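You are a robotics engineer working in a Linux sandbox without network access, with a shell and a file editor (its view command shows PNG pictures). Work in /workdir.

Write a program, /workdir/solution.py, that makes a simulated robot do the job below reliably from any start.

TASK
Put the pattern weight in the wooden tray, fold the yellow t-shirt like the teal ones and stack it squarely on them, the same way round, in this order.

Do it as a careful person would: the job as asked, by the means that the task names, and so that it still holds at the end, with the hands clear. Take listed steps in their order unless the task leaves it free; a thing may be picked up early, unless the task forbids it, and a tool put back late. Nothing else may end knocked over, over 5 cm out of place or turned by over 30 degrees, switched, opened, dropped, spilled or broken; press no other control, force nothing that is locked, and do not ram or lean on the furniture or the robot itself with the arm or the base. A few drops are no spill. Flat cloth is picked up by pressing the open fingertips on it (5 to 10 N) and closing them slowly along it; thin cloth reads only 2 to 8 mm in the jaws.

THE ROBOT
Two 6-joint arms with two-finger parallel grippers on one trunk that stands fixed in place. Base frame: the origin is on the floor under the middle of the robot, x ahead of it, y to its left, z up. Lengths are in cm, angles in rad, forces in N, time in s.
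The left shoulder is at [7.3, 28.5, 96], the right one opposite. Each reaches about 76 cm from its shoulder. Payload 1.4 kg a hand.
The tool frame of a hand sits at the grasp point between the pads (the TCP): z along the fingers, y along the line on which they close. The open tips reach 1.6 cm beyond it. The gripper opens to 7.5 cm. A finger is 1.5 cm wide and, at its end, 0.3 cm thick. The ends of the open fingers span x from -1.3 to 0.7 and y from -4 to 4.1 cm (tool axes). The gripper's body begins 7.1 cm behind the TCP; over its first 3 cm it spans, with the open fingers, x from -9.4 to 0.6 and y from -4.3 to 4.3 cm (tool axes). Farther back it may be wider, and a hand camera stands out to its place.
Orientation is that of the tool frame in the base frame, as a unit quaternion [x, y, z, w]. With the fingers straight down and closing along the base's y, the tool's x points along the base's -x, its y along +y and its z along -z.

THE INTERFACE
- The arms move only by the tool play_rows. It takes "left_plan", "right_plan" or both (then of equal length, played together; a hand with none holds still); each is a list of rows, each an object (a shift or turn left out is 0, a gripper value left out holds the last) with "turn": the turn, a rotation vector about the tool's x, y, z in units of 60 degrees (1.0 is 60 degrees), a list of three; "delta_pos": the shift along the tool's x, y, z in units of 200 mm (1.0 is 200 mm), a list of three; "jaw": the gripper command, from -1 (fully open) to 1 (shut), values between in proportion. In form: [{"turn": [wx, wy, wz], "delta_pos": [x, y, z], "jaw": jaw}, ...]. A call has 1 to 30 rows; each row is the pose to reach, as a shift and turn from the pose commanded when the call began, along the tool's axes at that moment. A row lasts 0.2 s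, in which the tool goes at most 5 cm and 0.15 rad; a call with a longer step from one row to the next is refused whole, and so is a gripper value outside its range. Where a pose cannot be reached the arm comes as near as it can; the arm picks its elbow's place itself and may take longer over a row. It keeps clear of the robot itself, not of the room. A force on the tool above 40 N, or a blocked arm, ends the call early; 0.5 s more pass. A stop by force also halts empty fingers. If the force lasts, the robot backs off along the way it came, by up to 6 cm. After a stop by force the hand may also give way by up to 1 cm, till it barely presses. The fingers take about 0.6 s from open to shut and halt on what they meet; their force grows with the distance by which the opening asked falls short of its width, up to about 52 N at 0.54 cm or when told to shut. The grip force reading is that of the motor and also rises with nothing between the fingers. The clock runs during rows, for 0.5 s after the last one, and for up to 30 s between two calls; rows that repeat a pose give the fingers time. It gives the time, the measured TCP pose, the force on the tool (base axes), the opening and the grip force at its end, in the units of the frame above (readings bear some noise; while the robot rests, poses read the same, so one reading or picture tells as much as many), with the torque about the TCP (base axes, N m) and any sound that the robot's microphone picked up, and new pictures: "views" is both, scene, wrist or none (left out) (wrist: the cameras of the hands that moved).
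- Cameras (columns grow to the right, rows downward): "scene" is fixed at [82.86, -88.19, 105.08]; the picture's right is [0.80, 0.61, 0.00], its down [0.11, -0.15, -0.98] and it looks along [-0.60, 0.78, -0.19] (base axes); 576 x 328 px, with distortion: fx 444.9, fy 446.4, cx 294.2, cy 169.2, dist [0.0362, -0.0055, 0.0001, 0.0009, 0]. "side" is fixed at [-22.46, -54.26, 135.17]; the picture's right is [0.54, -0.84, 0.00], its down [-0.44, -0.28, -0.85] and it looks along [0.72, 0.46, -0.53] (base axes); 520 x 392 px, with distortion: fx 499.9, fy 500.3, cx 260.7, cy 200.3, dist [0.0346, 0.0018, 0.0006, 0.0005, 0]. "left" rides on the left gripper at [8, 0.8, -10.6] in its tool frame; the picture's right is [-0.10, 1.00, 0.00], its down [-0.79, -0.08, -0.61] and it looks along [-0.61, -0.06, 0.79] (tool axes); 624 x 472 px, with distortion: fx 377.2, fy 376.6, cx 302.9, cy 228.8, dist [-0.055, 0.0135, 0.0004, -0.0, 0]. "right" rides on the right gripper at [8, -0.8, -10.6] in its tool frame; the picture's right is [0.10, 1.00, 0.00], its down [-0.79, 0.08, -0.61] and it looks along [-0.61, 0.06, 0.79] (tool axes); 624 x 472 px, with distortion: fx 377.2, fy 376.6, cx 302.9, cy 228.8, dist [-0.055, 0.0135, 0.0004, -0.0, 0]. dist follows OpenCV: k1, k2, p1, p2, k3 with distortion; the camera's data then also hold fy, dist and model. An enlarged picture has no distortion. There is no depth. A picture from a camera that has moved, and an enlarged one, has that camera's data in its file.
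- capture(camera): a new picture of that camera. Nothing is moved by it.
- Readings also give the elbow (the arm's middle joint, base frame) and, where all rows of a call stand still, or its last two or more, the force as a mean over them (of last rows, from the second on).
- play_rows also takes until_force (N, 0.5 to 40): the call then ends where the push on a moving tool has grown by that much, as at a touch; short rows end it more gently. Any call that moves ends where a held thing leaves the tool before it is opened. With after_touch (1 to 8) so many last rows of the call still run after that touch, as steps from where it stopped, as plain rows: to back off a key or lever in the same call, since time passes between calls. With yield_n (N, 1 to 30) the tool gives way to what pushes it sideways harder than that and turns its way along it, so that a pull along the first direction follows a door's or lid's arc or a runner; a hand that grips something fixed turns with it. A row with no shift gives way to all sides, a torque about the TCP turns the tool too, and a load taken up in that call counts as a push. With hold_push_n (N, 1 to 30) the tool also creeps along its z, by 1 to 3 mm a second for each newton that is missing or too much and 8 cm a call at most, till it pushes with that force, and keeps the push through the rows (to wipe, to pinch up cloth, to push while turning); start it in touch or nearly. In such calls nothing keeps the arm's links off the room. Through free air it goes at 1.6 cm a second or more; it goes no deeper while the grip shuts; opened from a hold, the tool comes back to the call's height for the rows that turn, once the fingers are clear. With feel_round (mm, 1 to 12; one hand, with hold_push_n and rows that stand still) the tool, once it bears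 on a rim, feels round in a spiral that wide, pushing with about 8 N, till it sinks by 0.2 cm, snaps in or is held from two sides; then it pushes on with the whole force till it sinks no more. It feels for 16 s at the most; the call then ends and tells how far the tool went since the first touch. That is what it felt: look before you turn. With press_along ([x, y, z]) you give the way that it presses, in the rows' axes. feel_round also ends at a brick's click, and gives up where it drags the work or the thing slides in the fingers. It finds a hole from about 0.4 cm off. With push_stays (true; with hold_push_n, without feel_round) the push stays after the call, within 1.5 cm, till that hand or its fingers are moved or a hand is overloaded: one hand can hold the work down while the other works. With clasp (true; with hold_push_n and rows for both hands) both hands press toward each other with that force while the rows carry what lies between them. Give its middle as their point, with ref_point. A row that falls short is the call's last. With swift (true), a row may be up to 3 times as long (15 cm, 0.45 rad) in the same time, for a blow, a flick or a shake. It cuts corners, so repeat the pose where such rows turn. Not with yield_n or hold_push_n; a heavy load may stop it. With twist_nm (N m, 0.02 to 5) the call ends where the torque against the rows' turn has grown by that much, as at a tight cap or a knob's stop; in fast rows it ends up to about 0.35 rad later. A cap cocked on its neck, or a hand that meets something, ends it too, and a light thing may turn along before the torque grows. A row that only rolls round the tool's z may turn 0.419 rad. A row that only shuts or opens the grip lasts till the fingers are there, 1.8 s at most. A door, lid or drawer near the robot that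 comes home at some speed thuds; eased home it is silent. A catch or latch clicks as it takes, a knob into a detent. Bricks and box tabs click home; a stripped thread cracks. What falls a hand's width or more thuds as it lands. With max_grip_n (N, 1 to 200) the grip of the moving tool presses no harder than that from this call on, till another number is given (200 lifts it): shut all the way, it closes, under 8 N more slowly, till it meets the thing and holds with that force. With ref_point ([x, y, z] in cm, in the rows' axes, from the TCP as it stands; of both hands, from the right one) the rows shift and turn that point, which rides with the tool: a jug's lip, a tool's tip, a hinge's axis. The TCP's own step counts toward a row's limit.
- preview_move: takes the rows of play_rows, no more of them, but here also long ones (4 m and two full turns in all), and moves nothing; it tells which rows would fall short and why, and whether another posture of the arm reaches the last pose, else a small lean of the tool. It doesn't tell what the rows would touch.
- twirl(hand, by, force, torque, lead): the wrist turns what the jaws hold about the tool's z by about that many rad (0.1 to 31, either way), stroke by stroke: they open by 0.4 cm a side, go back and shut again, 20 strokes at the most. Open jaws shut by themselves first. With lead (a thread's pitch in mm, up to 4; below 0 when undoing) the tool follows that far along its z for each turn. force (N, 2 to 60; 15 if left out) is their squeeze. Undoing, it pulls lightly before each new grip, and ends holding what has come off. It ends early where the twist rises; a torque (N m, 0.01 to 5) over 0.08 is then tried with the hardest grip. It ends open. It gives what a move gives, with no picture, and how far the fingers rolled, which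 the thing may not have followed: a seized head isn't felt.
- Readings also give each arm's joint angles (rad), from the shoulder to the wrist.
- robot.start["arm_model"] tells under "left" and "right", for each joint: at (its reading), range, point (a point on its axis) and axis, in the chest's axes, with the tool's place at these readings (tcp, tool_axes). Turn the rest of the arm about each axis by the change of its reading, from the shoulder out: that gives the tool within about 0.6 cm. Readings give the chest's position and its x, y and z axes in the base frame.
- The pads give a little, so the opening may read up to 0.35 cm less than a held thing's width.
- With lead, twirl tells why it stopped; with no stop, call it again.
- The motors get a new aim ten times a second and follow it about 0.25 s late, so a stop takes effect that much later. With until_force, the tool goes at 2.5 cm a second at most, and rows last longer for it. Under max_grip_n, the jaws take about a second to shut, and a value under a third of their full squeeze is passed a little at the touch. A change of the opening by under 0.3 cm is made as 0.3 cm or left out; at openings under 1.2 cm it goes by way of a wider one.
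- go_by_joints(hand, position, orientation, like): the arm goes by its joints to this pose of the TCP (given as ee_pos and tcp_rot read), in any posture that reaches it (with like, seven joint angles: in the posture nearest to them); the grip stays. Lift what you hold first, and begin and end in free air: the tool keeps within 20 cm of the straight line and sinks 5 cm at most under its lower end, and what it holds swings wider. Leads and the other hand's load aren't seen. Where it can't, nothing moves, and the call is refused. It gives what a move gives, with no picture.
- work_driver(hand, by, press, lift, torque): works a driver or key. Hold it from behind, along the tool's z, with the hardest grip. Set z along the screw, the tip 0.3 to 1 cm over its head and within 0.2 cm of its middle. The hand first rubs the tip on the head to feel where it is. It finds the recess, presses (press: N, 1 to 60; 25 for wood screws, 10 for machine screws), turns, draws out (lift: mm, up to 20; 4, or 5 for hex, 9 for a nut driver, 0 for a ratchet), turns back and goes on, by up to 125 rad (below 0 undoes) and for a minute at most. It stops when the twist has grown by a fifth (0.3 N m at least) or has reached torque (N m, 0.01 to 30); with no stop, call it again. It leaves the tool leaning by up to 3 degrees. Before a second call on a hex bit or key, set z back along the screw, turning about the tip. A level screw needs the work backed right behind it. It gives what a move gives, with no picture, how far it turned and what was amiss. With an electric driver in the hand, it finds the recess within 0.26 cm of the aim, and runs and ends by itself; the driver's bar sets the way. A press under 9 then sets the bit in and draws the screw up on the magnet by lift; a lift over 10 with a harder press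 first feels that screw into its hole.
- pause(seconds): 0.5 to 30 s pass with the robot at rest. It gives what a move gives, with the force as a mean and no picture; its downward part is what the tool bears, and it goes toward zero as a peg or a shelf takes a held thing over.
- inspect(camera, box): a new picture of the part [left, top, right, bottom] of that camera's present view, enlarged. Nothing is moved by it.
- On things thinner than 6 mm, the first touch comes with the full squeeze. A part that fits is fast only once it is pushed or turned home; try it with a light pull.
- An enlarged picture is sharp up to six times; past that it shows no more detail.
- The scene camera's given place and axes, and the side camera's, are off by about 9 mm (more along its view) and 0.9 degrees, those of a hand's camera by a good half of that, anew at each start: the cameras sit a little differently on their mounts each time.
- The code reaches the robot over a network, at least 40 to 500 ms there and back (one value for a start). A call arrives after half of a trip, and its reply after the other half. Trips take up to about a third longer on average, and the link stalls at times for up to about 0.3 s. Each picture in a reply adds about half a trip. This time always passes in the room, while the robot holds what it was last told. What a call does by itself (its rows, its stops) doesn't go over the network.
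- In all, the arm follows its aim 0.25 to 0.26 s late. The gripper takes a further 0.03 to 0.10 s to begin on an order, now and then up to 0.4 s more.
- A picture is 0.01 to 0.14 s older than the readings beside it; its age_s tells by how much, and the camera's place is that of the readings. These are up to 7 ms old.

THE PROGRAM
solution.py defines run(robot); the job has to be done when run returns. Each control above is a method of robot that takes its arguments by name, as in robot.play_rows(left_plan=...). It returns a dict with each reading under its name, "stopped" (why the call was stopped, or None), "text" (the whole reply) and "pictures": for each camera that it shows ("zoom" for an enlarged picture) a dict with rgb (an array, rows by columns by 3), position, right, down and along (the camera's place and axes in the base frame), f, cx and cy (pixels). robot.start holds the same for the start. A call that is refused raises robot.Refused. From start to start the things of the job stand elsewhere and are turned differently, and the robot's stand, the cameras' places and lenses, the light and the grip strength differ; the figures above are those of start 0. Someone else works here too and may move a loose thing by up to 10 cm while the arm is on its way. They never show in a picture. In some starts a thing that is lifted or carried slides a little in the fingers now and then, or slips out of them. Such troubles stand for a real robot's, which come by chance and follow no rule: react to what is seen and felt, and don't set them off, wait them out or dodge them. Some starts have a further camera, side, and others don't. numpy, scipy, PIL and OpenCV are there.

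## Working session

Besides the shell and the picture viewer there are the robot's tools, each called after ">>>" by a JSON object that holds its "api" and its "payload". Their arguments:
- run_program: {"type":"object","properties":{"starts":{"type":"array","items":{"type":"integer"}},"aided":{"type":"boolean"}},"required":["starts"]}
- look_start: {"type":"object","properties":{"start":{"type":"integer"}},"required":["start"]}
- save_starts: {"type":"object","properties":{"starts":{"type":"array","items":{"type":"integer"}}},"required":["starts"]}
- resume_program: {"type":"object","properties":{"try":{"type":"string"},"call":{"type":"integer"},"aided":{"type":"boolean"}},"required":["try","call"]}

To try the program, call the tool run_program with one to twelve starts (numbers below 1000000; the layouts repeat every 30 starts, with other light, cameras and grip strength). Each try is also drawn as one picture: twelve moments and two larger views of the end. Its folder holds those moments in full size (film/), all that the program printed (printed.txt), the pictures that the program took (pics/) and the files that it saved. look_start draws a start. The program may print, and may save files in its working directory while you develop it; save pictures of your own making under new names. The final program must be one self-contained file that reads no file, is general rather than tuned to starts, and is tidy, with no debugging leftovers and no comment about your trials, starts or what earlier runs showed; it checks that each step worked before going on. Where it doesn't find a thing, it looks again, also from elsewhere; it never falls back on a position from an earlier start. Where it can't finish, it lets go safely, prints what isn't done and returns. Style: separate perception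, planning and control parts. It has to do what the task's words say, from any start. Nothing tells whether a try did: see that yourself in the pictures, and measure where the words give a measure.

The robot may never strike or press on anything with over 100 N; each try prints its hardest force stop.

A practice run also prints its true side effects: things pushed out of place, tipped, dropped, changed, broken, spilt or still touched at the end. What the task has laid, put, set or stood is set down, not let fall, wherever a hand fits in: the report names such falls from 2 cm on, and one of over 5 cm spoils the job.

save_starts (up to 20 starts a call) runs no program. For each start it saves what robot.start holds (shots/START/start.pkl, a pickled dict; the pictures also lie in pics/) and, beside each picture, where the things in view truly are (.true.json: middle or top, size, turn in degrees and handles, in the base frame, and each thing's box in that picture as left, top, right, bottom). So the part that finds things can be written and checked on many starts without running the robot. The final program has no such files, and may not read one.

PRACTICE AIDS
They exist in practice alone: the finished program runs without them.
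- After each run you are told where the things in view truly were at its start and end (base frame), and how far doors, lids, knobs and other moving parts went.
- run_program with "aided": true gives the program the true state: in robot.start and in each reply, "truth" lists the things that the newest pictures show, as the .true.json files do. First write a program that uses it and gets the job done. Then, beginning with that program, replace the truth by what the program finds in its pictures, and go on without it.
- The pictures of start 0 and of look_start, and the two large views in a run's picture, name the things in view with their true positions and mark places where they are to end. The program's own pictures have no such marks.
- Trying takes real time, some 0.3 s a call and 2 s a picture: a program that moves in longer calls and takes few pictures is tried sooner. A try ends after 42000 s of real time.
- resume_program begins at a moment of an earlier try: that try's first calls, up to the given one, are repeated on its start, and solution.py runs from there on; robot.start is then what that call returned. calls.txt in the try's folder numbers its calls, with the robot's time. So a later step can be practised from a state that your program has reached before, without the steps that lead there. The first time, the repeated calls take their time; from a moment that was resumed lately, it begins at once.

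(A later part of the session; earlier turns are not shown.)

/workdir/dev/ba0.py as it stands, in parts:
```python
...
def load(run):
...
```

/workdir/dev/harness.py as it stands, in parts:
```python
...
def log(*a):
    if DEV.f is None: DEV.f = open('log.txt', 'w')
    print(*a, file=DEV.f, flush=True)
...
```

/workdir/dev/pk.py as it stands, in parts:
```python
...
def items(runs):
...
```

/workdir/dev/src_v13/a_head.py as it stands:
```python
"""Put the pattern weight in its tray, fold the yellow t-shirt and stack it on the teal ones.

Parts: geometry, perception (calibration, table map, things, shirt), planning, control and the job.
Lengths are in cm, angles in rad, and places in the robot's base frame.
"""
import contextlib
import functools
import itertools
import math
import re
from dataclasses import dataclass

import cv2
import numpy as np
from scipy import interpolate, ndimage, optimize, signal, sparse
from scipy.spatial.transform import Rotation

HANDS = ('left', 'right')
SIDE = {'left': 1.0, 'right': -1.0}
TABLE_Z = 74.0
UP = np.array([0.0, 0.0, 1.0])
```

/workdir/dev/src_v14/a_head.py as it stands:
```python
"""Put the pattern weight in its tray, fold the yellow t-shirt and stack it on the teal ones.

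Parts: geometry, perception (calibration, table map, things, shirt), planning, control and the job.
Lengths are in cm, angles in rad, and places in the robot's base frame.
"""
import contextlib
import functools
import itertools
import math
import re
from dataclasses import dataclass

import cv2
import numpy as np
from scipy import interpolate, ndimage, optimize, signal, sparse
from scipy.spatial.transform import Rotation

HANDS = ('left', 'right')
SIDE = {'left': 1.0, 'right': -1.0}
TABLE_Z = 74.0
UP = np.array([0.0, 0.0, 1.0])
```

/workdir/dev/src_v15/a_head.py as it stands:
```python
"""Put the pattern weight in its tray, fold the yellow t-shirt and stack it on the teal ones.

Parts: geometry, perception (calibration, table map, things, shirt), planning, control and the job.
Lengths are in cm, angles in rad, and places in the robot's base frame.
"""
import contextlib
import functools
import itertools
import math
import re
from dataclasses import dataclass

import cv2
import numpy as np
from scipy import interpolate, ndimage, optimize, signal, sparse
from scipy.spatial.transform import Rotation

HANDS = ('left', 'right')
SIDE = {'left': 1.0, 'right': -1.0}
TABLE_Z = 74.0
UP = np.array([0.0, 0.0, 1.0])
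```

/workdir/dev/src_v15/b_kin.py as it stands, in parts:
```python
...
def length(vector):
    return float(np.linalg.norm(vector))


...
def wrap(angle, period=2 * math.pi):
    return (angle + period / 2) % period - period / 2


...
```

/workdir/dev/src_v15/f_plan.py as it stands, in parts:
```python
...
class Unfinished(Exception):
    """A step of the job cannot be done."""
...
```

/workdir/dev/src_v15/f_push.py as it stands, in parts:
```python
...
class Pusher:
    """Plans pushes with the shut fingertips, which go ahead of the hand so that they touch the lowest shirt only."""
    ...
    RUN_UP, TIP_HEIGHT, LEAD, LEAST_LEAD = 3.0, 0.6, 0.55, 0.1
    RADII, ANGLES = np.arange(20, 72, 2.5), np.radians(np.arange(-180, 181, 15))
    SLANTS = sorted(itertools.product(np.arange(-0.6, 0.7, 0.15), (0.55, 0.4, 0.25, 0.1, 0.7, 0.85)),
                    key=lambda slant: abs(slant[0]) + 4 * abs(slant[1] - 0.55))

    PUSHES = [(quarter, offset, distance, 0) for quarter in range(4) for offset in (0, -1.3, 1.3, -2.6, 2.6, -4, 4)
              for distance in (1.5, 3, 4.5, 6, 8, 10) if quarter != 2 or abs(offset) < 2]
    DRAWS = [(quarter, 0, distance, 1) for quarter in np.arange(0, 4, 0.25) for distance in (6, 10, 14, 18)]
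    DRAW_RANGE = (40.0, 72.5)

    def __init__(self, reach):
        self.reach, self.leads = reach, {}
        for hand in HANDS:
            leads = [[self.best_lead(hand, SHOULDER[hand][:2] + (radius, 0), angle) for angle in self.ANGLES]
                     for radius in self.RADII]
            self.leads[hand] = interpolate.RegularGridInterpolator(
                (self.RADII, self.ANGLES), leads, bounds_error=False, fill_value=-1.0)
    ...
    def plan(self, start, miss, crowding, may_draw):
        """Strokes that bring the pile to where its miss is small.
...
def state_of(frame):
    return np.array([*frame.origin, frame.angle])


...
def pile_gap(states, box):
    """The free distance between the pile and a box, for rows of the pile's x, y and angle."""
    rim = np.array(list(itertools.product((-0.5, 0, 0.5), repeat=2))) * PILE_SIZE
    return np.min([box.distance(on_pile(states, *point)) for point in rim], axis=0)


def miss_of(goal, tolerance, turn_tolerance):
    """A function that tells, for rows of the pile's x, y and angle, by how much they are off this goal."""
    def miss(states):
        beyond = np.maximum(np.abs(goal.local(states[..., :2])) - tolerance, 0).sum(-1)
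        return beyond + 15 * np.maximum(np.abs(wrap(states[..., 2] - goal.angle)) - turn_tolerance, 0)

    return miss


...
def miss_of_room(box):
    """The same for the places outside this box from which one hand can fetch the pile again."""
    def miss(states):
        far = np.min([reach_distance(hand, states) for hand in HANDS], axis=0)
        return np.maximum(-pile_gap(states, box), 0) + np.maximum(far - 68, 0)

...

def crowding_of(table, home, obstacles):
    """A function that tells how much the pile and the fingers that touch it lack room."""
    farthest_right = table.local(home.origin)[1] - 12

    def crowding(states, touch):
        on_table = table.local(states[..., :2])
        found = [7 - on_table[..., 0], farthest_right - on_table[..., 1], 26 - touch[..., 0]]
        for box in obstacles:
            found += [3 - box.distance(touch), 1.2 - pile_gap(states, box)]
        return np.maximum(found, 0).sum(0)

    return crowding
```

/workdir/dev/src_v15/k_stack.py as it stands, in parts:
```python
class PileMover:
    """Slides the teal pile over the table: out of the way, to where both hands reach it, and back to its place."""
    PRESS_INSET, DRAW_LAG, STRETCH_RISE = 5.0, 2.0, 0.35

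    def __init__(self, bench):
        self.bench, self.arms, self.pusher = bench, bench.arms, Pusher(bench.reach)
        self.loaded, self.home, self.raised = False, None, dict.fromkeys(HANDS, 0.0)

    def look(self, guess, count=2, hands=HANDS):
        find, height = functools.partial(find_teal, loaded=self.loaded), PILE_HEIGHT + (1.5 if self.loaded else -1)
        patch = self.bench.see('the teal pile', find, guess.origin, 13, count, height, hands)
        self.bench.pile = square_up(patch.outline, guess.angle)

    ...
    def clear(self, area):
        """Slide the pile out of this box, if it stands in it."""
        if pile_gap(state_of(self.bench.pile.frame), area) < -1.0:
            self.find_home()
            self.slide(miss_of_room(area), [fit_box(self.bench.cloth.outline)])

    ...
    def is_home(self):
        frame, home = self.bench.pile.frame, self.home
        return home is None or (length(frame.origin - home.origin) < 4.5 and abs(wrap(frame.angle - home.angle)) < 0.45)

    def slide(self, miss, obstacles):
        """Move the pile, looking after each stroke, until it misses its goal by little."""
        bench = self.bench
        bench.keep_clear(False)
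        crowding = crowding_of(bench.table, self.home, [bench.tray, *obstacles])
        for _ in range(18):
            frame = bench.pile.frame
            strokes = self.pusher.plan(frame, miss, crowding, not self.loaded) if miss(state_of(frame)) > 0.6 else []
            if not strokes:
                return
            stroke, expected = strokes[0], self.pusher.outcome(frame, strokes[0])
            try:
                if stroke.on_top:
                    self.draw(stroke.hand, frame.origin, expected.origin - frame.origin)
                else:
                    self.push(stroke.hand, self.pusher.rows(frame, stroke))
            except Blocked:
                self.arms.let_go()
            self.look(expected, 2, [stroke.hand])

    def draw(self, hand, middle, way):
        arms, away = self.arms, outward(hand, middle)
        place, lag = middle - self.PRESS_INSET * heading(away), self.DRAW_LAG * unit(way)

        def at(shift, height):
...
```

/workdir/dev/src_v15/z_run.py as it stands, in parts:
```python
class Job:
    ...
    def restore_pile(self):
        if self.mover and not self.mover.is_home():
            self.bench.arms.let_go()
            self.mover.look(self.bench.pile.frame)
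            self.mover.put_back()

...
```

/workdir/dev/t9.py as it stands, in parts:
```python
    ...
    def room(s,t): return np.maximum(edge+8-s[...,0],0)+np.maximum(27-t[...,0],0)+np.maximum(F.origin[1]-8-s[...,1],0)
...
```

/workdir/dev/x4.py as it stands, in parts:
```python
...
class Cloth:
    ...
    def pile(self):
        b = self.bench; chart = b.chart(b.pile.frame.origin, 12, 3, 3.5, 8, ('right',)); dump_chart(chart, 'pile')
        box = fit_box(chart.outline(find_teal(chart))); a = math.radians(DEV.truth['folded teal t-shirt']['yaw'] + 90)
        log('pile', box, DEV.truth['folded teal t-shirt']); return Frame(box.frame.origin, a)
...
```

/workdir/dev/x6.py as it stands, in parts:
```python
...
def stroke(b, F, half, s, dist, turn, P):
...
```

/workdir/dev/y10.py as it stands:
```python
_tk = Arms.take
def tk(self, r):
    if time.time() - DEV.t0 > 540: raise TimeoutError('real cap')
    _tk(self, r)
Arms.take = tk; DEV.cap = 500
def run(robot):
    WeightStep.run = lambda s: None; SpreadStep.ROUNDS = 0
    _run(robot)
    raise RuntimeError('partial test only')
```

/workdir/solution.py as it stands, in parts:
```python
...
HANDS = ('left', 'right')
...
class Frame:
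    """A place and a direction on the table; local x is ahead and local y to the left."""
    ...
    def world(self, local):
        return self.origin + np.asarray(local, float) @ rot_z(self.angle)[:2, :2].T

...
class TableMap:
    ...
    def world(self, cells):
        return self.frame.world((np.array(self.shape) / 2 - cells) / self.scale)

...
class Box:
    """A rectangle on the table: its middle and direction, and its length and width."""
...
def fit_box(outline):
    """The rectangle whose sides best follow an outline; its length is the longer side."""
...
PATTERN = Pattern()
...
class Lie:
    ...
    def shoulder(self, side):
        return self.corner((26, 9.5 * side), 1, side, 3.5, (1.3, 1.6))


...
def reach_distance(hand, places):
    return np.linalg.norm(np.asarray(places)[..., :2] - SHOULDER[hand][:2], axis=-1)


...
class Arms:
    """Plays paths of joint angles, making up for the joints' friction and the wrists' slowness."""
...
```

```bash
cd /workdir/runs; for d in $(ls -d 0[3-5]*_start* ); do s=${d##*start}; l=$((s%30)); if [ -f $d/log.txt ] && { [ $l = 4 ] || [ $l = 23 ]; }; then echo "== $d L$l"; grep -E "^(PLAN|PILE|SITE)" $d/log.txt | cut -c1-110 | head -12; fi; done | tail -90; ls -d *_start* | awk -F start '{ if ($2%30==4) print }' | tr '\n' ' '
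```

```text
PILE [ 69.5 -11.1] 83 [19.1 17.7] t(70.6 -11.1 85) 0(70.5 -11.2 83)
PLAN [ 68.9 -11.6] 84 miss 38.5 [('rDRAW', 1.5, 0.0, 6.0)] 5
PILE [ 65.1 -15.4] 79 [19.  17.6] t(66.5 -15.3 79) 0(66.2 -15.0 76)
PLAN [ 65.1 -15.4] 79 miss 32.7 [('r', 0.0, -4.0, 6.0)] 4
PILE [ 66.7 -11.1] 55 [18.3 17.2] t(68.2 -11.0 56) 0(67.8 -10.1 54)
PLAN [ 66.7 -11.1] 55 miss 26.3 [('r', 0.0, -4.0, 8.0)] 3
PILE [70.2 -6.6] 23 [23.2 19.2] t(74.4 -6.0 23) 0(70.5 -7.3 38)
PLAN [70.2 -6.6] 23 miss 27.8 [('r', 0.0, -1.3, 3.0)] 3
PILE [71.2 -7.1] 22 [23.1 17.6] t(75.1 -5.9 22) 0(71.2 -7.1 37)
PLAN [71.2 -7.1] 22 miss 29.9 [('rDRAW', 2.0, 0.0, 18.0)] 1
== 044_start83 L23
SITE [29.  28.5] -30 table [16.6 16.3] 44 [(array([17.8, 48.8]), 46, array([14.5, 12.2])), (array([71. ,  1.3]
PLAN [70.4  1.1] 47 miss 7.1 [('rDRAW', 2.5, 0.0, 10.0)] 1
PILE [70.9 -5.9] 47 [18.7 17.1] t(70.9 -6.0 47) 0(70.9 -5.2 45)
PLAN [70.9 -5.9] 47 miss 1.2 [] 0
SITE [29.  28.5] -30 table [16.6 16.3] 44 [(array([17.8, 48.8]), 46, array([14.5, 12.2])), (array([70.9, -5.9]
PLAN [70.3 -6.1] 47 miss 28.9 [('rDRAW', 2.0, 0.0, 14.0)] 3
PILE [ 61.6 -16.2] 45 [18.7 17.3] t(61.8 -16.3 46) 0(61.8 -15.5 44)
PLAN [ 61.6 -16.2] 45 miss 15.3 [('r', 0.0, -4.0, 6.0)] 3
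PILE [ 65.8 -12.5] 23 [20.1 17.6] t(67.1 -13.0 22) 0(64.7 -13.3 28)
PLAN [ 65.8 -12.5] 23 miss 20.4 [('rDRAW', 1.75, 0.0, 10.0)] 1
PILE [ 55.5 -13.3] 23 [20.7 17.8] t(56.7 -13.2 24) 0(54.5 -13.6 30)
PLAN [ 55.5 -13.3] 23 miss 1.9 [] 0
== 045_start173 L23
SITE [29.  28.5] -30 table [16.6 16.3] 44 [(array([16.4, 47. ]), 45, array([18.4, 11.9])), (array([70.3,  1.5]
PLAN [69.9  1.3] 48 miss 7.0 [('rDRAW', 2.5, 0.0, 10.0)] 1
PILE [71.3 -8.2] 49 [18.1 16.8] t(71.5 -8.4 49) 0(71.4 -7.6 47)
PLAN [71.3 -8.2] 49 miss 0.8 [] 0
PLAN [70.7 -7.6] 50 miss 32.1 [('r', 0.0, -4.0, 3.0)] 3
PILE [71.9 -6.1] 37 [17.8 17.1] t(72.9 -6.7 38) 0(72.8 -6.1 36)
PLAN [71.9 -6.1] 37 miss 31.1 [('r', 0.0, -4.0, 1.5)] 3
PILE [72.6 -5.7] 34 [17.7 16.9] t(73.6 -6.2 34) 0(73.5 -5.7 32)
PLAN [72.6 -5.7] 34 miss 32.1 [('rDRAW', 2.0, 0.0, 18.0)] 2
PILE [ 58.3 -16.2] 33 [18.6 17.3] t(58.6 -16.4 34) 0(58.5 -16.0 32)
PLAN [ 58.3 -16.2] 33 miss 8.9 [('r', 1.0, -2.6, 6.0)] 1
PILE [ 56.8 -11. ] 16 [18.7 16.5] t(57.1 -11.4 16) 0(56.9 -11.5 15)
== 045_start184 L4
SITE [29. 27.] -30 table [16.  15.5] 44 [(array([15.2, 47.2]), 45, array([19.3, 12. ])), (array([67.1,  1.9]),
PLAN [66.6  1.5] 77 miss 9.2 [('rDRAW', 2.25, 0.0, 14.0)] 1
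PILE [ 69.6 -11.7] 83 [18.5 17.6] t(70.7 -11.3 84) 0(70.5 -11.3 81)
PLAN [ 69.6 -11.7] 83 miss 0.7 [] 0
SITE [29. 27.] -30 table [16.  15.5] 44 [(array([15.2, 47.2]), 45, array([19.3, 12. ])), (array([ 69.6, -11.7]
SITE [29. 27.] -30 table [16.  15.5] 44 [(array([15.2, 47.2]), 45, array([19.3, 12. ])), (array([ 69.6, -11.7]
PLAN [ 68.9 -11.9] 83 miss 37.6 [('rDRAW', 1.5, 0.0, 6.0)] 4
PILE [ 65.5 -15.5] 82 [19.1 18.1] t(66.6 -15.1 79) 0(66.3 -14.8 76)
PLAN [ 65.5 -15.5] 82 miss 33.6 [('r', 0.0, -4.0, 6.0)] 4
PILE [ 67.3 -10.8] 61 [18.3 17.3] t(68.8 -10.6 63) 0(68.2 -9.8 60)
PLAN [ 67.3 -10.8] 61 miss 28.3 [('r', 0.0, -2.6, 8.0)] 3
PILE [72. -5.] 42 [18.6 16.8] t(73.7 -4.5 43) 0(73.4 -4.1 41)
== 046_start184 L4
SITE [29. 27.] -30 table [15.9 15.6] 44 [(array([14.4, 47.4]), 45, array([19.4, 12.1])), (array([67.3,  2. ]),
PLAN [67.2  2.4] 77 miss 9.2 [('rDRAW', 2.25, 0.0, 14.0)] 1
PILE [ 70.  -11.3] 81 [18.8 18.4] t(71.6 -10.8 82) 0(71.3 -10.7 80)
PLAN [ 69.8 -11.3] 81 miss 39.6 [('rDRAW', 1.5, 0.0, 6.0)] 4
PILE [ 65.8 -15.2] 78 [19.1 18. ] t(67.1 -14.9 77) 0(66.6 -14.4 74)
PLAN [ 65.8 -15.2] 78 miss 34.1 [('r', 0.0, -4.0, 10.0)] 4
PILE [70.5 -8. ] 36 [18.4 16.8] t(72.0 -7.7 38) 0(72.0 -7.0 35)
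PLAN [70.5 -8. ] 36 miss 29.1 [('r', 0.0, 0.0, 3.0)] 3
PILE [72.5 -6.5] 35 [18.5 16.9] t(73.9 -6.1 36) 0(73.8 -5.6 34)
PLAN [72.5 -6.5] 35 miss 32.2 [('rDRAW', 2.0, 0.0, 18.0)] 2
PILE [ 58.6 -16.1] 36 [18.9 17.2] t(60.0 -15.8 38) 0(59.9 -15.2 35)
PLAN [ 58.6 -16.1] 36 miss 9.7 [('r', 1.0, -2.6, 6.0)] 1
== 048_start203 L23
SITE [29.  28.5] -30 table [16.6 16.3] 44 [(array([16.1, 47.3]), 46, array([19.2, 11.9])), (array([70.9,  1.1]
PLAN [70.6  0.9] 47 miss 7.1 [('rDRAW', 2.5, 0.0, 10.0)] 1
PILE [70.9 -6.2] 46 [18.5 17.6] t(70.9 -6.2 48) 0(70.8 -5.4 45)
PLAN [70.9 -6.2] 46 miss 1.1 [] 0
SITE [29.  28.5] -30 table [16.6 16.3] 44 [(array([16.1, 47.3]), 46, array([19.2, 11.9])), (array([70.9, -6.2]
PLAN [70.5 -6.3] 48 miss 31.8 [('rDRAW', 2.25, 0.0, 10.0)] 3
PILE [ 67.5 -15.6] 44 [19.  17.9] t(68.0 -15.7 45) 0(67.9 -14.9 43)
PLAN [ 67.5 -15.6] 44 miss 27.8 [('r', 0.0, -4.0, 6.0)] 2
PILE [ 72.7 -12.6] 24 [18.7 17. ] t(72.9 -12.9 24) 0(72.7 -12.6 23)
PLAN [ 72.7 -12.6] 24 miss 33.6 [('rDRAW', 1.75, 0.0, 18.0)] 1
PILE [ 54.7 -14.4] 24 [18.3 16.7] t(55.1 -14.0 26) 0(54.9 -13.7 24)
PLAN [ 54.7 -14.4] 24 miss 2.0 [] 0
== 052_start334 L4
SITE [31.  34.5] -40 table [21.3 17. ] 38 [(array([19.8, 51.3]), 42, array([14.9, 12.6])), (array([67.7,  2.4]
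== 053_start334 L4
SITE [30.  28.5] -30 table [18.8 16.1] 40 [(array([19.9, 52. ]), 41, array([15.1, 12.7])), (array([67.3,  1.5]
PLAN [66.9  1.5] 72 miss 8.6 [('l', 3.0, -4.0, 6.0)] 2
PILE [72.1 -1.3] 44 [18.7 18.6] 
PLAN [72.1 -1.3] 44 miss 7.1 [('rDRAW', 2.25, 0.0, 6.0)] 1
PILE [71.3 -1. ] 47 [19.2 18. ] 
PLAN [71.3 -1. ] 47 miss 7.0 [('rDRAW', 2.25, 0.0, 10.0)] 1
PILE [70.9  0.1] 32 [16.6 15.3] 
PLAN [70.9  0.1] 32 miss 9.5 [('rDRAW', 2.5, 0.0, 10.0)] 1
PILE [71.3 -1. ] 50 [19.  18.1] 
PLAN [71.3 -1. ] 50 miss 6.6 [('rDRAW', 2.25, 0.0, 6.0)] 1
PILE [69.9 -0.9] 32 [17.4 17.9] 
PLAN [69.9 -0.9] 32 miss 8.2 [('rDRAW', 2.5, 0.0, 6.0)] 1
007_start4 037_start34 038_start34 039_start34 039_start64 044_start34 045_start184 046_start184 049_start304 051_start334 052_start334 053_start334 
```

```bash
cd /workdir/runs; python3 - <<'EOF'
import glob,re,numpy as np
for f in sorted(glob.glob('0[2-5]*_start*/log.txt')):
    L=open(f).read().split('\n')
    for i,l in enumerate(L):
        m=re.match(r"PLAN \[\s*([-\d.]+)\s+([-\d.]+)\s*\] (-?\d+) miss [\d.]+ \[\('(\w)DRAW', ([\d.]+), 0.0, ([\d.]+)",l)
        if not m: continue
        p=np.array([float(m[1]),float(m[2])]); sh=np.array([7.3,28.5 if m[4]=='l' else -28.5])
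        nxt=[x for x in L[i+1:i+30] if x.startswith('PILE')]
        gl=[x for x in L[i+1:i+10] if 'glide' in x]
        if not nxt or len(gl)<3: continue
        n=re.match(r"PILE \[\s*([-\d.]+)\s+([-\d.]+)\s*\] (-?\d+) (\[.*?\])",nxt[0]); q=np.array([float(n[1]),float(n[2])])
        d=np.radians(float(m[3]))+float(m[5])*np.pi/2; rel=(np.degrees(d-np.arctan2(*(p-sh)[::-1]))+180)%360-180
        print(f.split('/')[0],m[4],'far %.0f'%np.linalg.norm(p-sh),'rel %.0f'%rel,'want',m[6],'got %.1f'%np.linalg.norm(q-p),n[4],re.search(r'e\[.*?\] F\[.*?\]',gl[1])[0])
EOF
cd /workdir/dev; grep -n "def choose_site" -A28 src/*.py | cut -d- -f3-
```

```text
037_start45 r far 45 rel 129 want 10.0 got 10.6 [18.4 17.2] e[ 0.4 -0.6  2.8] F[-4  3 18]
037_start47 l far 69 rel 120 want 14.0 got 11.8 [18.9 17.3] e[ 0.9 -2.6  4.6] F[-3  7  6]
037_start47 l far 70 rel 103 want 10.0 got 1.2 [19.2 16.9] e[ 0.8 -2.4  4.5] F[-2  4  5]
037_start47 l far 68 rel 87 want 10.0 got 0.7 [19.3 17.1] e[ 0.9 -2.6  4.7] F[-4  8  6]
037_start47 l far 69 rel 92 want 10.0 got 0.7 [19. 17.] e[ 0.8 -2.6  4.7] F[-3  6  6]
037_start47 l far 69 rel 94 want 10.0 got 0.5 [19.2 16.9] e[ 0.8 -2.5  4.6] F[-2  6  6]
037_start47 l far 69 rel 122 want 14.0 got 10.7 [19.1 17.8] e[ 0.8 -2.5  4.6] F[-3  8  6]
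037_start48 r far 62 rel 169 want 18.0 got 17.8 [18.3 16.8] e[ 0.4 -0.7  2.8] F[ 2 -2 11]
037_start48 r far 63 rel 162 want 18.0 got 17.0 [18.4 22.1] e[0.7 0.  2.8] F[-7  5  9]
037_start48 r far 49 rel -175 want 10.0 got 9.7 [18.3 22.6] e[0.4 0.2 2.7] F[-3  2 15]
037_start52 r far 49 rel 139 want 14.0 got 13.4 [18.7 17.1] e[ 0.8 -0.4  3.1] F[-4  3 16]
037_start52 r far 48 rel 137 want 10.0 got 9.4 [18.4 17.1] e[ 0.6 -0.6  3.1] F[-5  4 20]
037_start54 l far 64 rel -126 want 6.0 got 4.4 [18.5 19.6] e[ 0.2 -1.5  3.3] F[-4  3  6]
037_start57 r far 50 rel 136 want 18.0 got 18.0 [18.8 16.9] e[0.3 0.2 3.2] F[-4  2 16]
037_start57 l far 55 rel -13 want 10.0 got 10.2 [18.7 18.1] e[ 0.2 -0.6  3.4] F[-1  3 10]
037_start57 r far 49 rel 136 want 18.0 got 18.2 [18.7 17.1] e[0.3 0.1 3.1] F[-4  1 16]
039_start48 r far 61 rel 169 want 18.0 got 17.7 [18.4 17. ] e[ 0.3 -0.6  3. ] F[ 2 -2 11]
039_start57 r far 49 rel 136 want 18.0 got 18.1 [18.7 16.9] e[0.2 0.3 3.1] F[-2  1 17]
039_start61 r far 58 rel -165 want 18.0 got 17.6 [18.7 16.7] e[ 0.3 -0.1  2.8] F[-2  2 10]
044_start107 l far 67 rel 103 want 10.0 got 7.3 [18.7 17.2] e[ 0.6 -1.7  4.4] F[-2  5  8]
044_start115 r far 54 rel -177 want 14.0 got 14.1 [18.5 16.7] e[ 0.2 -0.7  2.6] F[-1  1 13]
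044_start115 r far 53 rel 176 want 14.0 got 14.0 [18.5 16.6] e[ 0.3 -0.6  2.6] F[-1  1 14]
044_start34 r far 67 rel -107 want 14.0 got 13.0 [19.1 17.7] e[1.4 1.  3.8] F[-9 -5  6]
044_start34 r far 64 rel -156 want 6.0 got 5.4 [19.  17.6] e[0.5 0.6 3.3] F[ 1  1 12]
044_start34 r far 67 rel -177 want 18.0 got 8.0 [22.8 18.3] e[1.2 1.1 3.9] F[-8 -2  8]
044_start34 r far 59 rel -148 want 10.0 got 6.7 [22.8 18.1] e[0.2 0.3 3.2] F[-3 -2  9]
044_start34 r far 61 rel -160 want 10.0 got 8.8 [22.  17.8] e[0.5 0.7 3.3] F[-4  0 10]
044_start34 r far 53 rel 134 want 6.0 got 5.8 [22.2 18.2] e[ 0.6 -0.2  2.9] F[-1 -1 14]
044_start57 r far 50 rel 135 want 14.0 got 14.0 [18.7 16.9] e[0.3 0.4 3.1] F[-4  1 16]
044_start57 l far 64 rel -130 want 6.0 got 5.3 [18.4 17.5] e[ 0.1 -0.5  3.4] F[-3  4 10]
044_start61 r far 58 rel 173 want 18.0 got 17.6 [18.6 16.7] e[0.2 0.2 2.7] F[ 1  1 10]
044_start83 r far 70 rel -113 want 10.0 got 7.0 [18.7 17.1] e[1.8 1.2 3.6] F[-3 -1  4]
044_start83 r far 67 rel -153 want 14.0 got 13.3 [18.7 17.3] e[0.8 0.7 3.4] F[-9 -3  7]
044_start83 r far 61 rel 165 want 10.0 got 10.3 [20.7 17.8] e[0.8 0.4 3.2] F[-8 -2  8]
045_start167 l far 70 rel 112 want 14.0 got 9.1 [19.5 18.4] e[ 1.1 -2.9  5.5] F[-3  8  7]
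045_start167 l far 65 rel 65 want 6.0 got 5.7 [19.1 18.1] e[ 0.4 -1.5  4. ] F[-3  8  8]
045_start168 r far 62 rel 168 want 18.0 got 17.5 [18.5 17.1] e[0.7 0.2 2.9] F[-5  3  9]
045_start173 r far 69 rel -112 want 10.0 got 9.6 [18.1 16.8] e[1.2 0.3 2.6] F[0 0 5]
045_start173 r far 69 rel -165 want 18.0 got 17.7 [18.6 17.3] e[0.5 0.6 2.5] F[-1  0  7]
045_start184 r far 66 rel -107 want 14.0 got 13.5 [18.5 17.6] e[1.4 1.2 3.8] F[-5 -3  8]
045_start184 r far 64 rel -157 want 6.0 got 5.0 [19.1 18.1] e[1.2 0.7 3.8] F[-8 -2  9]
045_start184 r far 69 rel -158 want 18.0 got 16.3 [18.7 17.2] e[1.7 1.1 3.7] F[ 1  1 10]
045_start184 r far 59 rel 167 want 10.0 got 9.2 [18.6 17. ] e[0.2 0.5 3.4] F[-5  0 10]
045_start185 r far 52 rel 123 want 18.0 got 17.5 [18.6 17.4] e[ 0.1 -0.3  2.8] F[-4  2 14]
045_start185 r far 51 rel 148 want 14.0 got 13.9 [18.6 16.8] e[0.2 0.1 2.8] F[-3  3 14]
045_start188 r far 56 rel -178 want 14.0 got 13.6 [18.4 16.8] e[0.3 0.1 2.7] F[-3  3 10]
046_start168 r far 62 rel -169 want 18.0 got 18.1 [18.6 17. ] e[ 0.8 -0.2  2.9] F[-8  7  8]
046_start184 r far 67 rel -108 want 14.0 got 14.0 [18.8 18.4] e[1.6 1.2 4. ] F[-8 -5 10]
046_start184 r far 65 rel -159 want 6.0 got 5.6 [19.1 18. ] e[1.  0.8 3.8] F[-5 -2  9]
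046_start184 r far 69 rel -164 want 18.0 got 16.9 [18.9 17.2] e[2.1 1.2 4.1] F[-5  0  7]
046_start184 r far 66 rel -112 want 10.0 got 9.4 [18.5 17.3] e[0.6 0.7 3.7] F[-9 -4 10]
046_start184 r far 67 rel -158 want 10.0 got 9.4 [19.  17.5] e[ 1.1 -0.1  3.7] F[-7 -2 10]
046_start184 r far 65 rel 169 want 14.0 got 12.7 [18.7 16.8] e[1.2 0.8 3.8] F[-11  -2   8]
046_start188 r far 55 rel -158 want 14.0 got 14.1 [18.4 17. ] e[ 0.3 -0.1  2.5] F[-2  2 11]
046_start188 r far 55 rel -161 want 14.0 got 14.1 [18.4 16.6] e[ 0.3 -0.   2.5] F[-2  2 11]
046_start189 r far 46 rel 134 want 10.0 got 10.6 [18.4 17.5] e[ 0.3 -0.5  2.8] F[-4  3 18]
046_start189 r far 45 rel 115 want 18.0 got 18.5 [18.5 16.8] e[ 0.4 -0.6  2.8] F[-3  2 20]
046_start192 r far 46 rel 168 want 6.0 got 5.9 [18.5 17.1] e[0.4 0.3 2.3] F[-2  2 16]
046_start192 r far 46 rel -170 want 6.0 got 6.1 [18.8 16.8] e[0.4 0.2 2.3] F[-3  1 16]
046_start195 r far 45 rel 129 want 10.0 got 9.9 [18.8 17.5] e[-0.   0.2  2.9] F[-3  3 20]
046_start197 l far 69 rel 122 want 14.0 got 10.4 [19.1 17.4] e[ 1.  -2.4  4.4] F[-4  8  7]
046_start197 l far 63 rel 94 want 6.0 got 5.3 [18.8 17.1] e[ 0.1 -1.4  3.8] F[-3  9  9]
048_start202 r far 49 rel 136 want 14.0 got 14.3 [18.3 17. ] e[ 0.4 -0.6  2.7] F[-2  1 14]
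048_start203 r far 70 rel -113 want 10.0 got 7.1 [18.5 17.6] e[1.9 1.3 3.6] F[-7 -3  5]
048_start203 r far 67 rel -129 want 10.0 got 9.8 [19.  17.9] e[1.5 0.7 3.4] F[-10  -3   6]
048_start203 r far 67 rel 168 want 18.0 got 18.1 [18.3 16.7] e[1.4 0.6 3.3] F[-5 -1  7]
048_start203 r far 50 rel 31 want 14.0 got 14.6 [19.1 17.1] e[0.5 0.3 3.1] F[-2  0 15]
048_start203 r far 70 rel -132 want 6.0 got 5.3 [19.  17.5] e[2.1 0.9 3.7] F[-6 -2  6]
048_start203 r far 68 rel -161 want 18.0 got 17.3 [18.7 17.5] e[1.1 0.6 3.4] F[-9 -4  8]
048_start203 r far 70 rel -118 want 10.0 got 7.7 [19.2 17.2] e[1.9 1.5 3.6] F[-6 -3  5]
048_start203 r far 66 rel -133 want 10.0 got 10.8 [19.1 17. ] e[0.8 0.6 3.2] F[-2 -1 11]
048_start203 r far 69 rel 158 want 18.0 got 17.9 [19.3 16.9] e[1.5 0.7 3.4] F[-7 -1  8]
048_start206 r far 52 rel 151 want 14.0 got 14.2 [18.3 16.8] e[ 0.5 -0.   2.7] F[-1  2 12]
048_start207 r far 50 rel 135 want 18.0 got 18.2 [18.8 16.8] e[0.3 0.5 3. ] F[-3  1 16]
048_start208 r far 49 rel 135 want 14.0 got 14.0 [18.7 16.9] e[ 0.5 -0.   3.1] F[-4  5 17]
048_start208 r far 50 rel 134 want 18.0 got 18.3 [18.6 16.8] e[ 0.5 -0.1  3.1] F[-2  2 17]
048_start208 r far 50 rel 140 want 14.0 got 14.1 [18.6 16.8] e[ 0.7 -0.3  3.1] F[-3  3 18]
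048_start210 r far 59 rel 164 want 18.0 got 18.0 [18.7 16.8] e[ 0.1 -0.4  3.2] F[-3  2 12]
048_start211 r far 58 rel -164 want 18.0 got 17.8 [18.7 16.7] e[0.5 0.1 2.9] F[-4  2  9]
048_start211 r far 57 rel -160 want 18.0 got 18.3 [18.4 16.9] e[ 0.3 -0.6  2.9] F[-2  1 11]
053_start334 r far 70 rel -136 want 6.0 got 0.9 [19.2 18. ] e[2.  1.5 5.3] F[-8 -2  5]
053_start334 r far 70 rel -134 want 10.0 got 1.2 [16.6 15.3] e[2.2 1.5 5.4] F[-8 -2  6]
053_start334 r far 70 rel -127 want 10.0 got 1.2 [19.  18.1] e[1.9 1.1 5.5] F[-10  -2   6]
053_start334 r far 70 rel -131 want 6.0 got 1.4 [17.4 17.9] e[1.9 1.7 5.2] F[-7 -2  6]
053_start334 r far 68 rel -127 want 6.0 got 3.9 [30.7 17.5] e[1.7 1.3 5.3] F[-5 -2  7]
053_start334 r far 67 rel 143 want 6.0 got 7.6 [29.6 18.4] e[1.3 0.8 4.2] F[-10  -3   6]
053_start334 r far 65 rel 172 want 6.0 got 1.9 [35.4 19.2] e[1.4 1.2 4. ] F[-10  -3   6]
053_start334 r far 64 rel 141 want 6.0 got 6.4 [38.1 18.6] e[1.1 1.  3.8] F[-8 -3  7]
src/f_plan.py:293:def choose_site(table, tray):
    """Where to spread the shirt: a frame at the place of its collar that points toward its hem."""
    body = np.array(list(itertools.product(np.linspace(2.5, PATTERN.LENGTH + 1, 8), np.linspace(-14, 14, 7))))
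    sleeves = np.array(list(itertools.product((9, 16), (-19, -16, 16, 19))))
    best = []
    for x, y, angle in itertools.product(np.arange(23, 40, 1.0), np.arange(-39, 40, 1.5), np.radians(np.arange(-50, 51, 10))):
        site = Frame(np.array([x, y]), angle)
        far = max(reach_distance(hand, site.world((PATTERN.LENGTH - 3, 8 * SIDE[hand]))) for hand in HANDS)
        if far > 75:
            continue
        shoulders = {hand: site.world((4, 11 * SIDE[hand])) for hand in HANDS}
        cost = far + 5 * max(far - 68.5, 0) + 12 * abs(angle)
        cost += sum(1.5 * max(28 - reach_distance(hand, place), 0) + 3 * max(27 - place[0], 0) for hand, place in shoulders.items())
        for points, weight in ((site.world(body), 8.0), (site.world(sleeves), 2.0)):
            room = min(table.local(points)[:, 0].min(), tray.distance(points).min())
            cost += weight * max(1.5 - room, 0)
        best.append((cost, site))
    return min(best, key=lambda option: option[0])[1]
```

```bash
cd /workdir/dev; python3 - <<'EOF'
import re
p='src/f_push.py'; s=open(p).read()
s=s.replace('''def miss_of(goal,''','''def remoteness(states):
    """How far the pile lies from the nearer shoulder, for rows of its x, y and angle."""
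    return np.min([reach_distance(hand, states) for hand in HANDS], axis=0)


def miss_of(goal,''')
s=s.replace('''        far = np.min([reach_distance(hand, states) for hand in HANDS], axis=0)
        return np.maximum(-pile_gap(states, box), 0) + np.maximum(far - 68, 0)''','''        return np.maximum(-pile_gap(states, box), 0) + np.maximum(remoteness(states) - Pusher.FIRM_RANGE, 0)''')
s=s.replace("    DRAW_RANGE = (40.0, 72.5)","    DRAW_RANGE, FIRM_RANGE = (40.0, 72.5), 68.0")
s=s.replace('''def crowding_of(table, home, obstacles):
    """A function that tells how much the pile and the fingers that touch it lack room."""''','''def crowding_of(table, home, obstacles, farthest):
    """A function that tells how much the pile and the fingers that touch it lack room, within this distance of a shoulder."""''')
s=s.replace("26 - touch[..., 0]]","26 - touch[..., 0], remoteness(states) - farthest]")
open(p,'w').write(s)
p='src/k_stack.py'; s=open(p).read()
s=s.replace('''        """Slide the pile out of this box, if it stands in it."""''','''        """Slide the pile out of this box, if it stands in it, but not to where the fingers press too weakly to draw it."""''')
s=s.replace('''            self.slide(miss_of_room(area), [fit_box(self.bench.cloth.outline)])''','''            farthest = max(Pusher.FIRM_RANGE, remoteness(state_of(self.bench.pile.frame)) + 0.5)
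            self.slide(miss_of_room(area), [fit_box(self.bench.cloth.outline)], farthest)''')
s=s.replace("def slide(self, miss, obstacles):","def slide(self, miss, obstacles, farthest=math.inf):")
s=s.replace("[bench.tray, *obstacles])","[bench.tray, *obstacles], farthest)")
open(p,'w').write(s)
EOF
./build.sh; diff -r src_v15 src; grep -n "crowding_of\|\.slide\b" harness.py src/*.py; grep -n "Reach(" src/*.py; ls ../shots | head -3
cat > t_clear.py <<'EOF'
import runpy,pickle,glob,re,numpy as np,math
G=runpy.run_path('/workdir/solution.py'); globals().update({k:v for k,v in G.items() if not k.startswith('__')})
st=pickle.load(open(sorted(glob.glob('/workdir/shots/*/start.pkl'))[0],'rb'))
class R: start=st; Refused=Exception
P=Pusher(Arms(R()).reach)
num=lambda s:[float(x) for x in re.findall(r'-?\d+\.?\d*',s)]
for f in sorted(glob.glob('/workdir/runs/0[4-5]*_start*/log.txt')):
    L=open(f).read().split('\n'); s=[i for i,l in enumerate(L) if l.startswith('SITE')]; p=[i for i,l in enumerate(L) if l.startswith('PLAN')]
    if not s or not p: continue
    a=num(L[s[0]]); b=num(L[p[0]])
    site=Frame(np.array(a[:2]),math.radians(a[2])); table=Frame(np.array(a[3:5]),math.radians(a[5])); pile=Frame(np.array(b[:2]),math.radians(b[2]))
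    area=Box(Frame(site.world((PATTERN.LENGTH/2,0)),site.angle),np.array([PATTERN.LENGTH+10,2*PATTERN.HALF_WIDTH+5]))
    if pile_gap(state_of(pile),area)>-1: continue
    out=[]
    for far in (math.inf,max(68,remoteness(state_of(pile))+0.5)):
        out.append([(k.hand[0],float(k.quarter),float(k.offset),float(k.distance),int(k.on_top)) for k in P.plan(pile,miss_of_room(area),crowding_of(table,pile,[],far),True)])
    print(f.split('/')[3],int(f.split('start')[1].split('/')[0])%30,'SAME' if out[0]==out[1] else 'DIFF',out[0],out[1] if out[0]!=out[1] else '',flush=True)
EOF
timeout 100 python3 t_clear.py
```

```text
diff -r src_v15/f_push.py src/f_push.py
31c31
<     DRAW_RANGE = (40.0, 72.5)
---
>     DRAW_RANGE, FIRM_RANGE = (40.0, 72.5), 68.0
146a147,151
> def remoteness(states):
>     """How far the pile lies from the nearer shoulder, for rows of its x, y and angle."""
>     return np.min([reach_distance(hand, states) for hand in HANDS], axis=0)
> 
> 
172,173c177
<         far = np.min([reach_distance(hand, states) for hand in HANDS], axis=0)
<         return np.maximum(-pile_gap(states, box), 0) + np.maximum(far - 68, 0)
---
>         return np.maximum(-pile_gap(states, box), 0) + np.maximum(remoteness(states) - Pusher.FIRM_RANGE, 0)
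178,179c182,183
< def crowding_of(table, home, obstacles):
<     """A function that tells how much the pile and the fingers that touch it lack room."""
---
> def crowding_of(table, home, obstacles, farthest):
>     """A function that tells how much the pile and the fingers that touch it lack room, within this distance of a shoulder."""
184c188
<         found = [7 - on_table[..., 0], farthest_right - on_table[..., 1], 26 - touch[..., 0]]
---
>         found = [7 - on_table[..., 0], farthest_right - on_table[..., 1], 26 - touch[..., 0], remoteness(states) - farthest]
diff -r src_v15/k_stack.py src/k_stack.py
25c25
<         """Slide the pile out of this box, if it stands in it."""
---
>         """Slide the pile out of this box, if it stands in it, but not to where the fingers press too weakly to draw it."""
28c28,29
<             self.slide(miss_of_room(area), [fit_box(self.bench.cloth.outline)])
---
>             farthest = max(Pusher.FIRM_RANGE, remoteness(state_of(self.bench.pile.frame)) + 0.5)
>             self.slide(miss_of_room(area), [fit_box(self.bench.cloth.outline)], farthest)
43c44
<     def slide(self, miss, obstacles):
---
>     def slide(self, miss, obstacles, farthest=math.inf):
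47c48
<         crowding = crowding_of(bench.table, self.home, [bench.tray, *obstacles])
---
>         crowding = crowding_of(bench.table, self.home, [bench.tray, *obstacles], farthest)
src/f_push.py:182:def crowding_of(table, home, obstacles, farthest):
src/k_stack.py:29:            self.slide(miss_of_room(area), [fit_box(self.bench.cloth.outline)], farthest)
src/k_stack.py:34:        self.slide(miss_of_reach(packet.frame.angle), [Box(packet.frame, packet.size + 3)])
src/k_stack.py:38:        self.slide(miss_of(self.home, 0.8, 0.1), [])
src/k_stack.py:48:        crowding = crowding_of(bench.table, self.home, [bench.tray, *obstacles], farthest)
src/g_ctrl.py:15:        self.reach = Reach({hand: ArmModel(hand) for hand in HANDS})
src/h_job.py:34:        self.reach = self.arms.reach = Reach(self.eyes.models)
0
1
10
044_start107 17 SAME [('r', 3.0, 0.0, 3.0, 0)] 
044_start34 4 SAME [('r', 2.25, 0.0, 14.0, 1)] 
044_start83 23 SAME [('r', 2.5, 0.0, 10.0, 1)] 
045_start167 17 SAME [('r', 3.0, 0.0, 3.0, 0)] 
045_start173 23 SAME [('r', 2.5, 0.0, 10.0, 1)] 
045_start184 4 SAME [('r', 2.25, 0.0, 14.0, 1)] 
046_start184 4 SAME [('r', 2.25, 0.0, 14.0, 1)] 
048_start203 23 SAME [('r', 2.5, 0.0, 10.0, 1)] 
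053_start334 4 DIFF [('l', 3.0, -4.0, 6.0, 0), ('r', 2.25, 0.0, 6.0, 1)] [('r', 2.25, 0.0, 10.0, 1), ('r', 3.0, 0.0, 3.0, 0)]
```

```bash
cd /workdir/runs; python3 - <<'EOF'
import glob,re
r=[]
for f in sorted(glob.glob('0[4-5]*_start*/log.txt')):
    m=[max(map(float,x.split())) for x in re.findall(r"^PILE \[.*?\] -?\d+ \[(.*?)\]",open(f).read(),re.M)]
    if m: r.append((max(m),f.split('/')[0],len(m)))
print(len(r),sum(x[2] for x in r),sorted(r)[-10:])
EOF
sed -n 100,135p /workdir/dev/src/k_stack.py; grep -n "^PILE_SIZE\|PILE_SIZE," /workdir/dev/src/a_head.py
```

```text
56 557 [(19.5, '045_start188', 10), (19.6, '046_start168', 12), (19.6, '048_start203', 21), (19.6, '048_start211', 25), (19.7, '048_start210', 10), (19.8, '045_start168', 12), (20.3, '044_start156', 8), (20.8, '044_start83', 9), (23.2, '044_start34', 17), (38.1, '053_start334', 13)]
    def __init__(self, bench, mover):
        self.bench, self.reach, self.hands, self.mover = bench, bench.reach, ClothHands(bench.arms), mover

    def run(self, packet, allowed):
        """Gives how badly the shirt has come to lie; if worse than allowed, it is taken off the pile again."""
        bench, frame = self.bench, packet.box.frame
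        self.mover.fetch(packet.box)
        bench.keep_clear(True)
        try:
            self.lay_on(Packet(bench.see_cloth(frame.origin, 13, 3, 1.5), frame.angle).box)
        except Blocked:
            self.hands.put_down(frame.origin)
        self.mover.loaded = self.flaw() < allowed
        if not self.mover.loaded:
            self.take_off(frame.origin)
        self.mover.put_back()
        return self.flaw() if self.mover.loaded else math.inf

    def flaw(self):
        pile = self.bench.pile.frame
        packet = Packet(self.bench.see_cloth(pile.origin, 13, 3, PILE_HEIGHT + 1.5), pile.angle)
        return max(*packet.flaws(), *packet.rumples(), packet.collar_flaw(), packet.misfit(pile))

    def take_off(self, spot):
        """Lift the shirt off the pile and onto this spot."""
        bench = self.bench
        for _ in range(4):
            if bench.pile.distance(bench.cloth.outline).min() > 0 and bench.pile.distance(bench.cloth.middle) > 0:
                return
            place = bench.cloth.inner_point(bench.pile.frame.origin, 2.5)
            try:
                self.hands.gather(place, PILE_HEIGHT * (bench.pile.distance(place) < 2.0), bench.cloth.middle, spot)
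            except Blocked:
                self.hands.put_down(spot)
            bench.see_cloth(spot, 20, 3)
```

```bash
cd /workdir/dev; python3 - <<'EOF'
p='src/k_stack.py'; s=open(p).read()
s=s.replace("PRESS_INSET, DRAW_LAG, STRETCH_RISE = 5.0, 2.0, 0.35","PRESS_INSET, DRAW_LAG, STRETCH_RISE, SPLIT_SIZE = 5.0, 2.0, 0.35, 27.0")
s=s.replace('''        return home is None or (length(frame.origin - home.origin) < 4.5 and abs(wrap(frame.angle - home.angle)) < 0.45)
''','''        return home is None or (length(frame.origin - home.origin) < 4.5 and abs(wrap(frame.angle - home.angle)) < 0.45
                                and self.is_whole())

    def is_whole(self):
        return max(self.bench.pile.size) < self.SPLIT_SIZE
''')
s=s.replace('''            self.look(expected, 2, [stroke.hand])
''','''            self.look(expected, 2, [stroke.hand])
            if not self.is_whole():
                self.look(bench.pile.frame, 3)
            if not self.is_whole():
                raise Unfinished('the teal pile has come apart')
''')
open(p,'w').write(s)
p='src/z_run.py'; s=open(p).read()
s=s.replace('''        if self.mover and not self.mover.is_home():
            self.bench''','''        if self.mover and self.mover.is_whole() and not self.mover.is_home():
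            self.bench''')
open(p,'w').write(s)
EOF
sed -i 's/> 540/> 480/; s/DEV.cap = 500/DEV.cap = 430/' y10.py; ./build.sh y10.py
```

```text
(no output)
```

>>> {"api": "run_program", "payload": {"starts": [334,304,203,317], "aided": true}}

```text
start 334: the program crashed; ended at 384 s after 159 calls; force stops 0; side effects: none; picture: runs/054_start334/film.png
truly, at the start (base frame, cm): pattern weight middle [56.9, 30.9, 75.8], turned -5.0 degrees; wooden tray top [15.9, 47.7, 74.5], turned 135.0 degrees; yellow t-shirt middle [35.7, 31.7, 76.4], its own corners (two of the hem, then the upper outer ends) [[33.0, 31.0, 74.2], [27.2, 29.0, 74.3], [27.2, 31.2, 74.4], [42.1, 34.9, 74.1]], the middle of its top edge [25.0, 37.2, 74.2], 26% lying open; wooden tray middle [15.9, 47.7, 75.1], turned -45.0 degrees
truly, at the end (base frame, cm): pattern weight middle [56.9, 30.9, 75.8], turned -5.0 degrees; wooden tray top [15.9, 47.7, 74.5], turned 135.0 degrees; yellow t-shirt middle [35.7, 31.7, 76.4], its own corners (two of the hem, then the upper outer ends) [[33.0, 31.0, 74.2], [27.2, 29.0, 74.3], [27.2, 31.2, 74.4], [42.1, 34.9, 74.1]], the middle of its top edge [25.0, 37.2, 74.2], 26% lying open; wooden tray middle [15.9, 47.7, 75.1], turned -45.0 degrees
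Stopped: the yellow t-shirt would not lie flat.
Not done: folding the yellow t-shirt neatly and stacking it.
Traceback (most recent call last):
  File "solution.py", line 2732, in run
    raise RuntimeError('partial test only')
RuntimeError: partial test only

start 304: the program crashed; ended at 165 s after 60 calls; force stops 0; side effects: none; picture: runs/054_start304/film.png
truly, at the start (base frame, cm): pattern weight middle [56.9, 30.9, 75.8], turned -5.0 degrees; wooden tray top [15.9, 47.7, 74.5], turned 135.0 degrees; yellow t-shirt middle [35.7, 31.7, 76.4], its own corners (two of the hem, then the upper outer ends) [[33.0, 31.0, 74.2], [27.2, 29.0, 74.3], [27.2, 31.2, 74.4], [42.1, 34.9, 74.1]], the middle of its top edge [25.0, 37.2, 74.2], 26% lying open; wooden tray middle [15.9, 47.7, 75.1], turned -45.0 degrees; beeswax middle [36.8, 75.0, 75.1], turned 135.0 degrees
truly, at the end (base frame, cm): pattern weight middle [56.9, 30.9, 75.8], turned -5.0 degrees; wooden tray top [15.9, 47.7, 74.5], turned 135.0 degrees; yellow t-shirt middle [35.7, 31.7, 76.4], its own corners (two of the hem, then the upper outer ends) [[33.0, 31.0, 74.2], [27.2, 29.0, 74.3], [27.2, 31.2, 74.4], [42.1, 34.9, 74.1]], the middle of its top edge [25.0, 37.2, 74.2], 26% lying open; wooden tray middle [15.9, 47.7, 75.1], turned -45.0 degrees
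Stopped: the yellow t-shirt would not lie flat.
Not done: folding the yellow t-shirt neatly and stacking it.
Traceback (most recent call last):
  File "solution.py", line 2732, in run
    raise RuntimeError('partial test only')
RuntimeError: partial test only

start 203: the program crashed; ended at 137 s after 49 calls; force stops 0; side effects: none; picture: runs/054_start203/film.png
truly, at the start (base frame, cm): pattern weight middle [34.7, 9.2, 75.8], turned 147.0 degrees; wooden tray top [15.9, 47.7, 74.5], turned 135.0 degrees; yellow t-shirt middle [35.7, 27.2, 76.4], its own corners (two of the hem, then the upper outer ends) [[32.9, 26.9, 74.2], [26.8, 25.9, 74.3], [27.3, 28.2, 74.4], [42.6, 29.2, 74.1]], the middle of its top edge [26.2, 34.4, 74.2], 26% lying open; wooden tray middle [15.9, 47.7, 75.1], turned -45.0 degrees; beeswax middle [36.8, 75.0, 75.1], turned 135.0 degrees
truly, at the end (base frame, cm): pattern weight middle [34.7, 9.2, 75.8], turned 147.0 degrees; wooden tray top [15.9, 47.7, 74.5], turned 135.0 degrees; yellow t-shirt middle [35.7, 27.2, 76.4], its own corners (two of the hem, then the upper outer ends) [[32.9, 26.9, 74.2], [26.8, 25.9, 74.3], [27.3, 28.2, 74.4], [42.6, 29.2, 74.1]], the middle of its top edge [26.2, 34.4, 74.2], 26% lying open; wooden tray middle [15.9, 47.7, 75.1], turned -45.0 degrees
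Stopped: the yellow t-shirt would not lie flat.
Not done: folding the yellow t-shirt neatly and stacking it.
Traceback (most recent call last):
  File "solution.py", line 2732, in run
    raise RuntimeError('partial test only')
RuntimeError: partial test only

start 317: the program crashed; ended at 71 s after 27 calls; force stops 0; side effects: none; picture: runs/054_start317/film.png
truly, at the start (base frame, cm): pattern weight middle [33.3, -19.8, 75.8], turned -114.0 degrees; wooden tray top [65.4, 1.8, 74.5], turned 45.0 degrees; yellow t-shirt middle [47.7, -18.1, 76.4], its own corners (two of the hem, then the upper outer ends) [[48.6, -15.5, 74.2], [50.1, -9.5, 74.3], [51.9, -10.7, 74.4], [46.9, -25.2, 74.1]], the middle of its top edge [58.1, -12.2, 74.2], 26% lying open; folded teal t-shirt middle [27.6, -53.8, 77.0], turned -96.0 degrees; folded teal t-shirt middle [27.6, -53.7, 75.0], turned -99.0 degrees; wooden tray middle [65.4, 1.8, 75.1], turned -135.0 degrees
truly, at the end (base frame, cm): pattern weight middle [33.3, -19.8, 75.8], turned -114.0 degrees; wooden tray top [65.4, 1.8, 74.5], turned 45.0 degrees; yellow t-shirt middle [47.7, -18.1, 76.4], its own corners (two of the hem, then the upper outer ends) [[48.6, -15.5, 74.2], [50.1, -9.5, 74.3], [51.9, -10.7, 74.4], [46.9, -25.2, 74.1]], the middle of its top edge [58.1, -12.2, 74.2], 26% lying open; folded teal t-shirt middle [27.2, -57.0, 77.0], turned -96.0 degrees; folded teal t-shirt middle [27.2, -56.9, 75.0], turned -99.0 degrees
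Stopped: the yellow t-shirt would not lie flat.
Not done: folding the yellow t-shirt neatly and stacking it.
Traceback (most recent call last):
  File "solution.py", line 2732, in run
    raise RuntimeError('partial test only')
RuntimeError: partial test only
```

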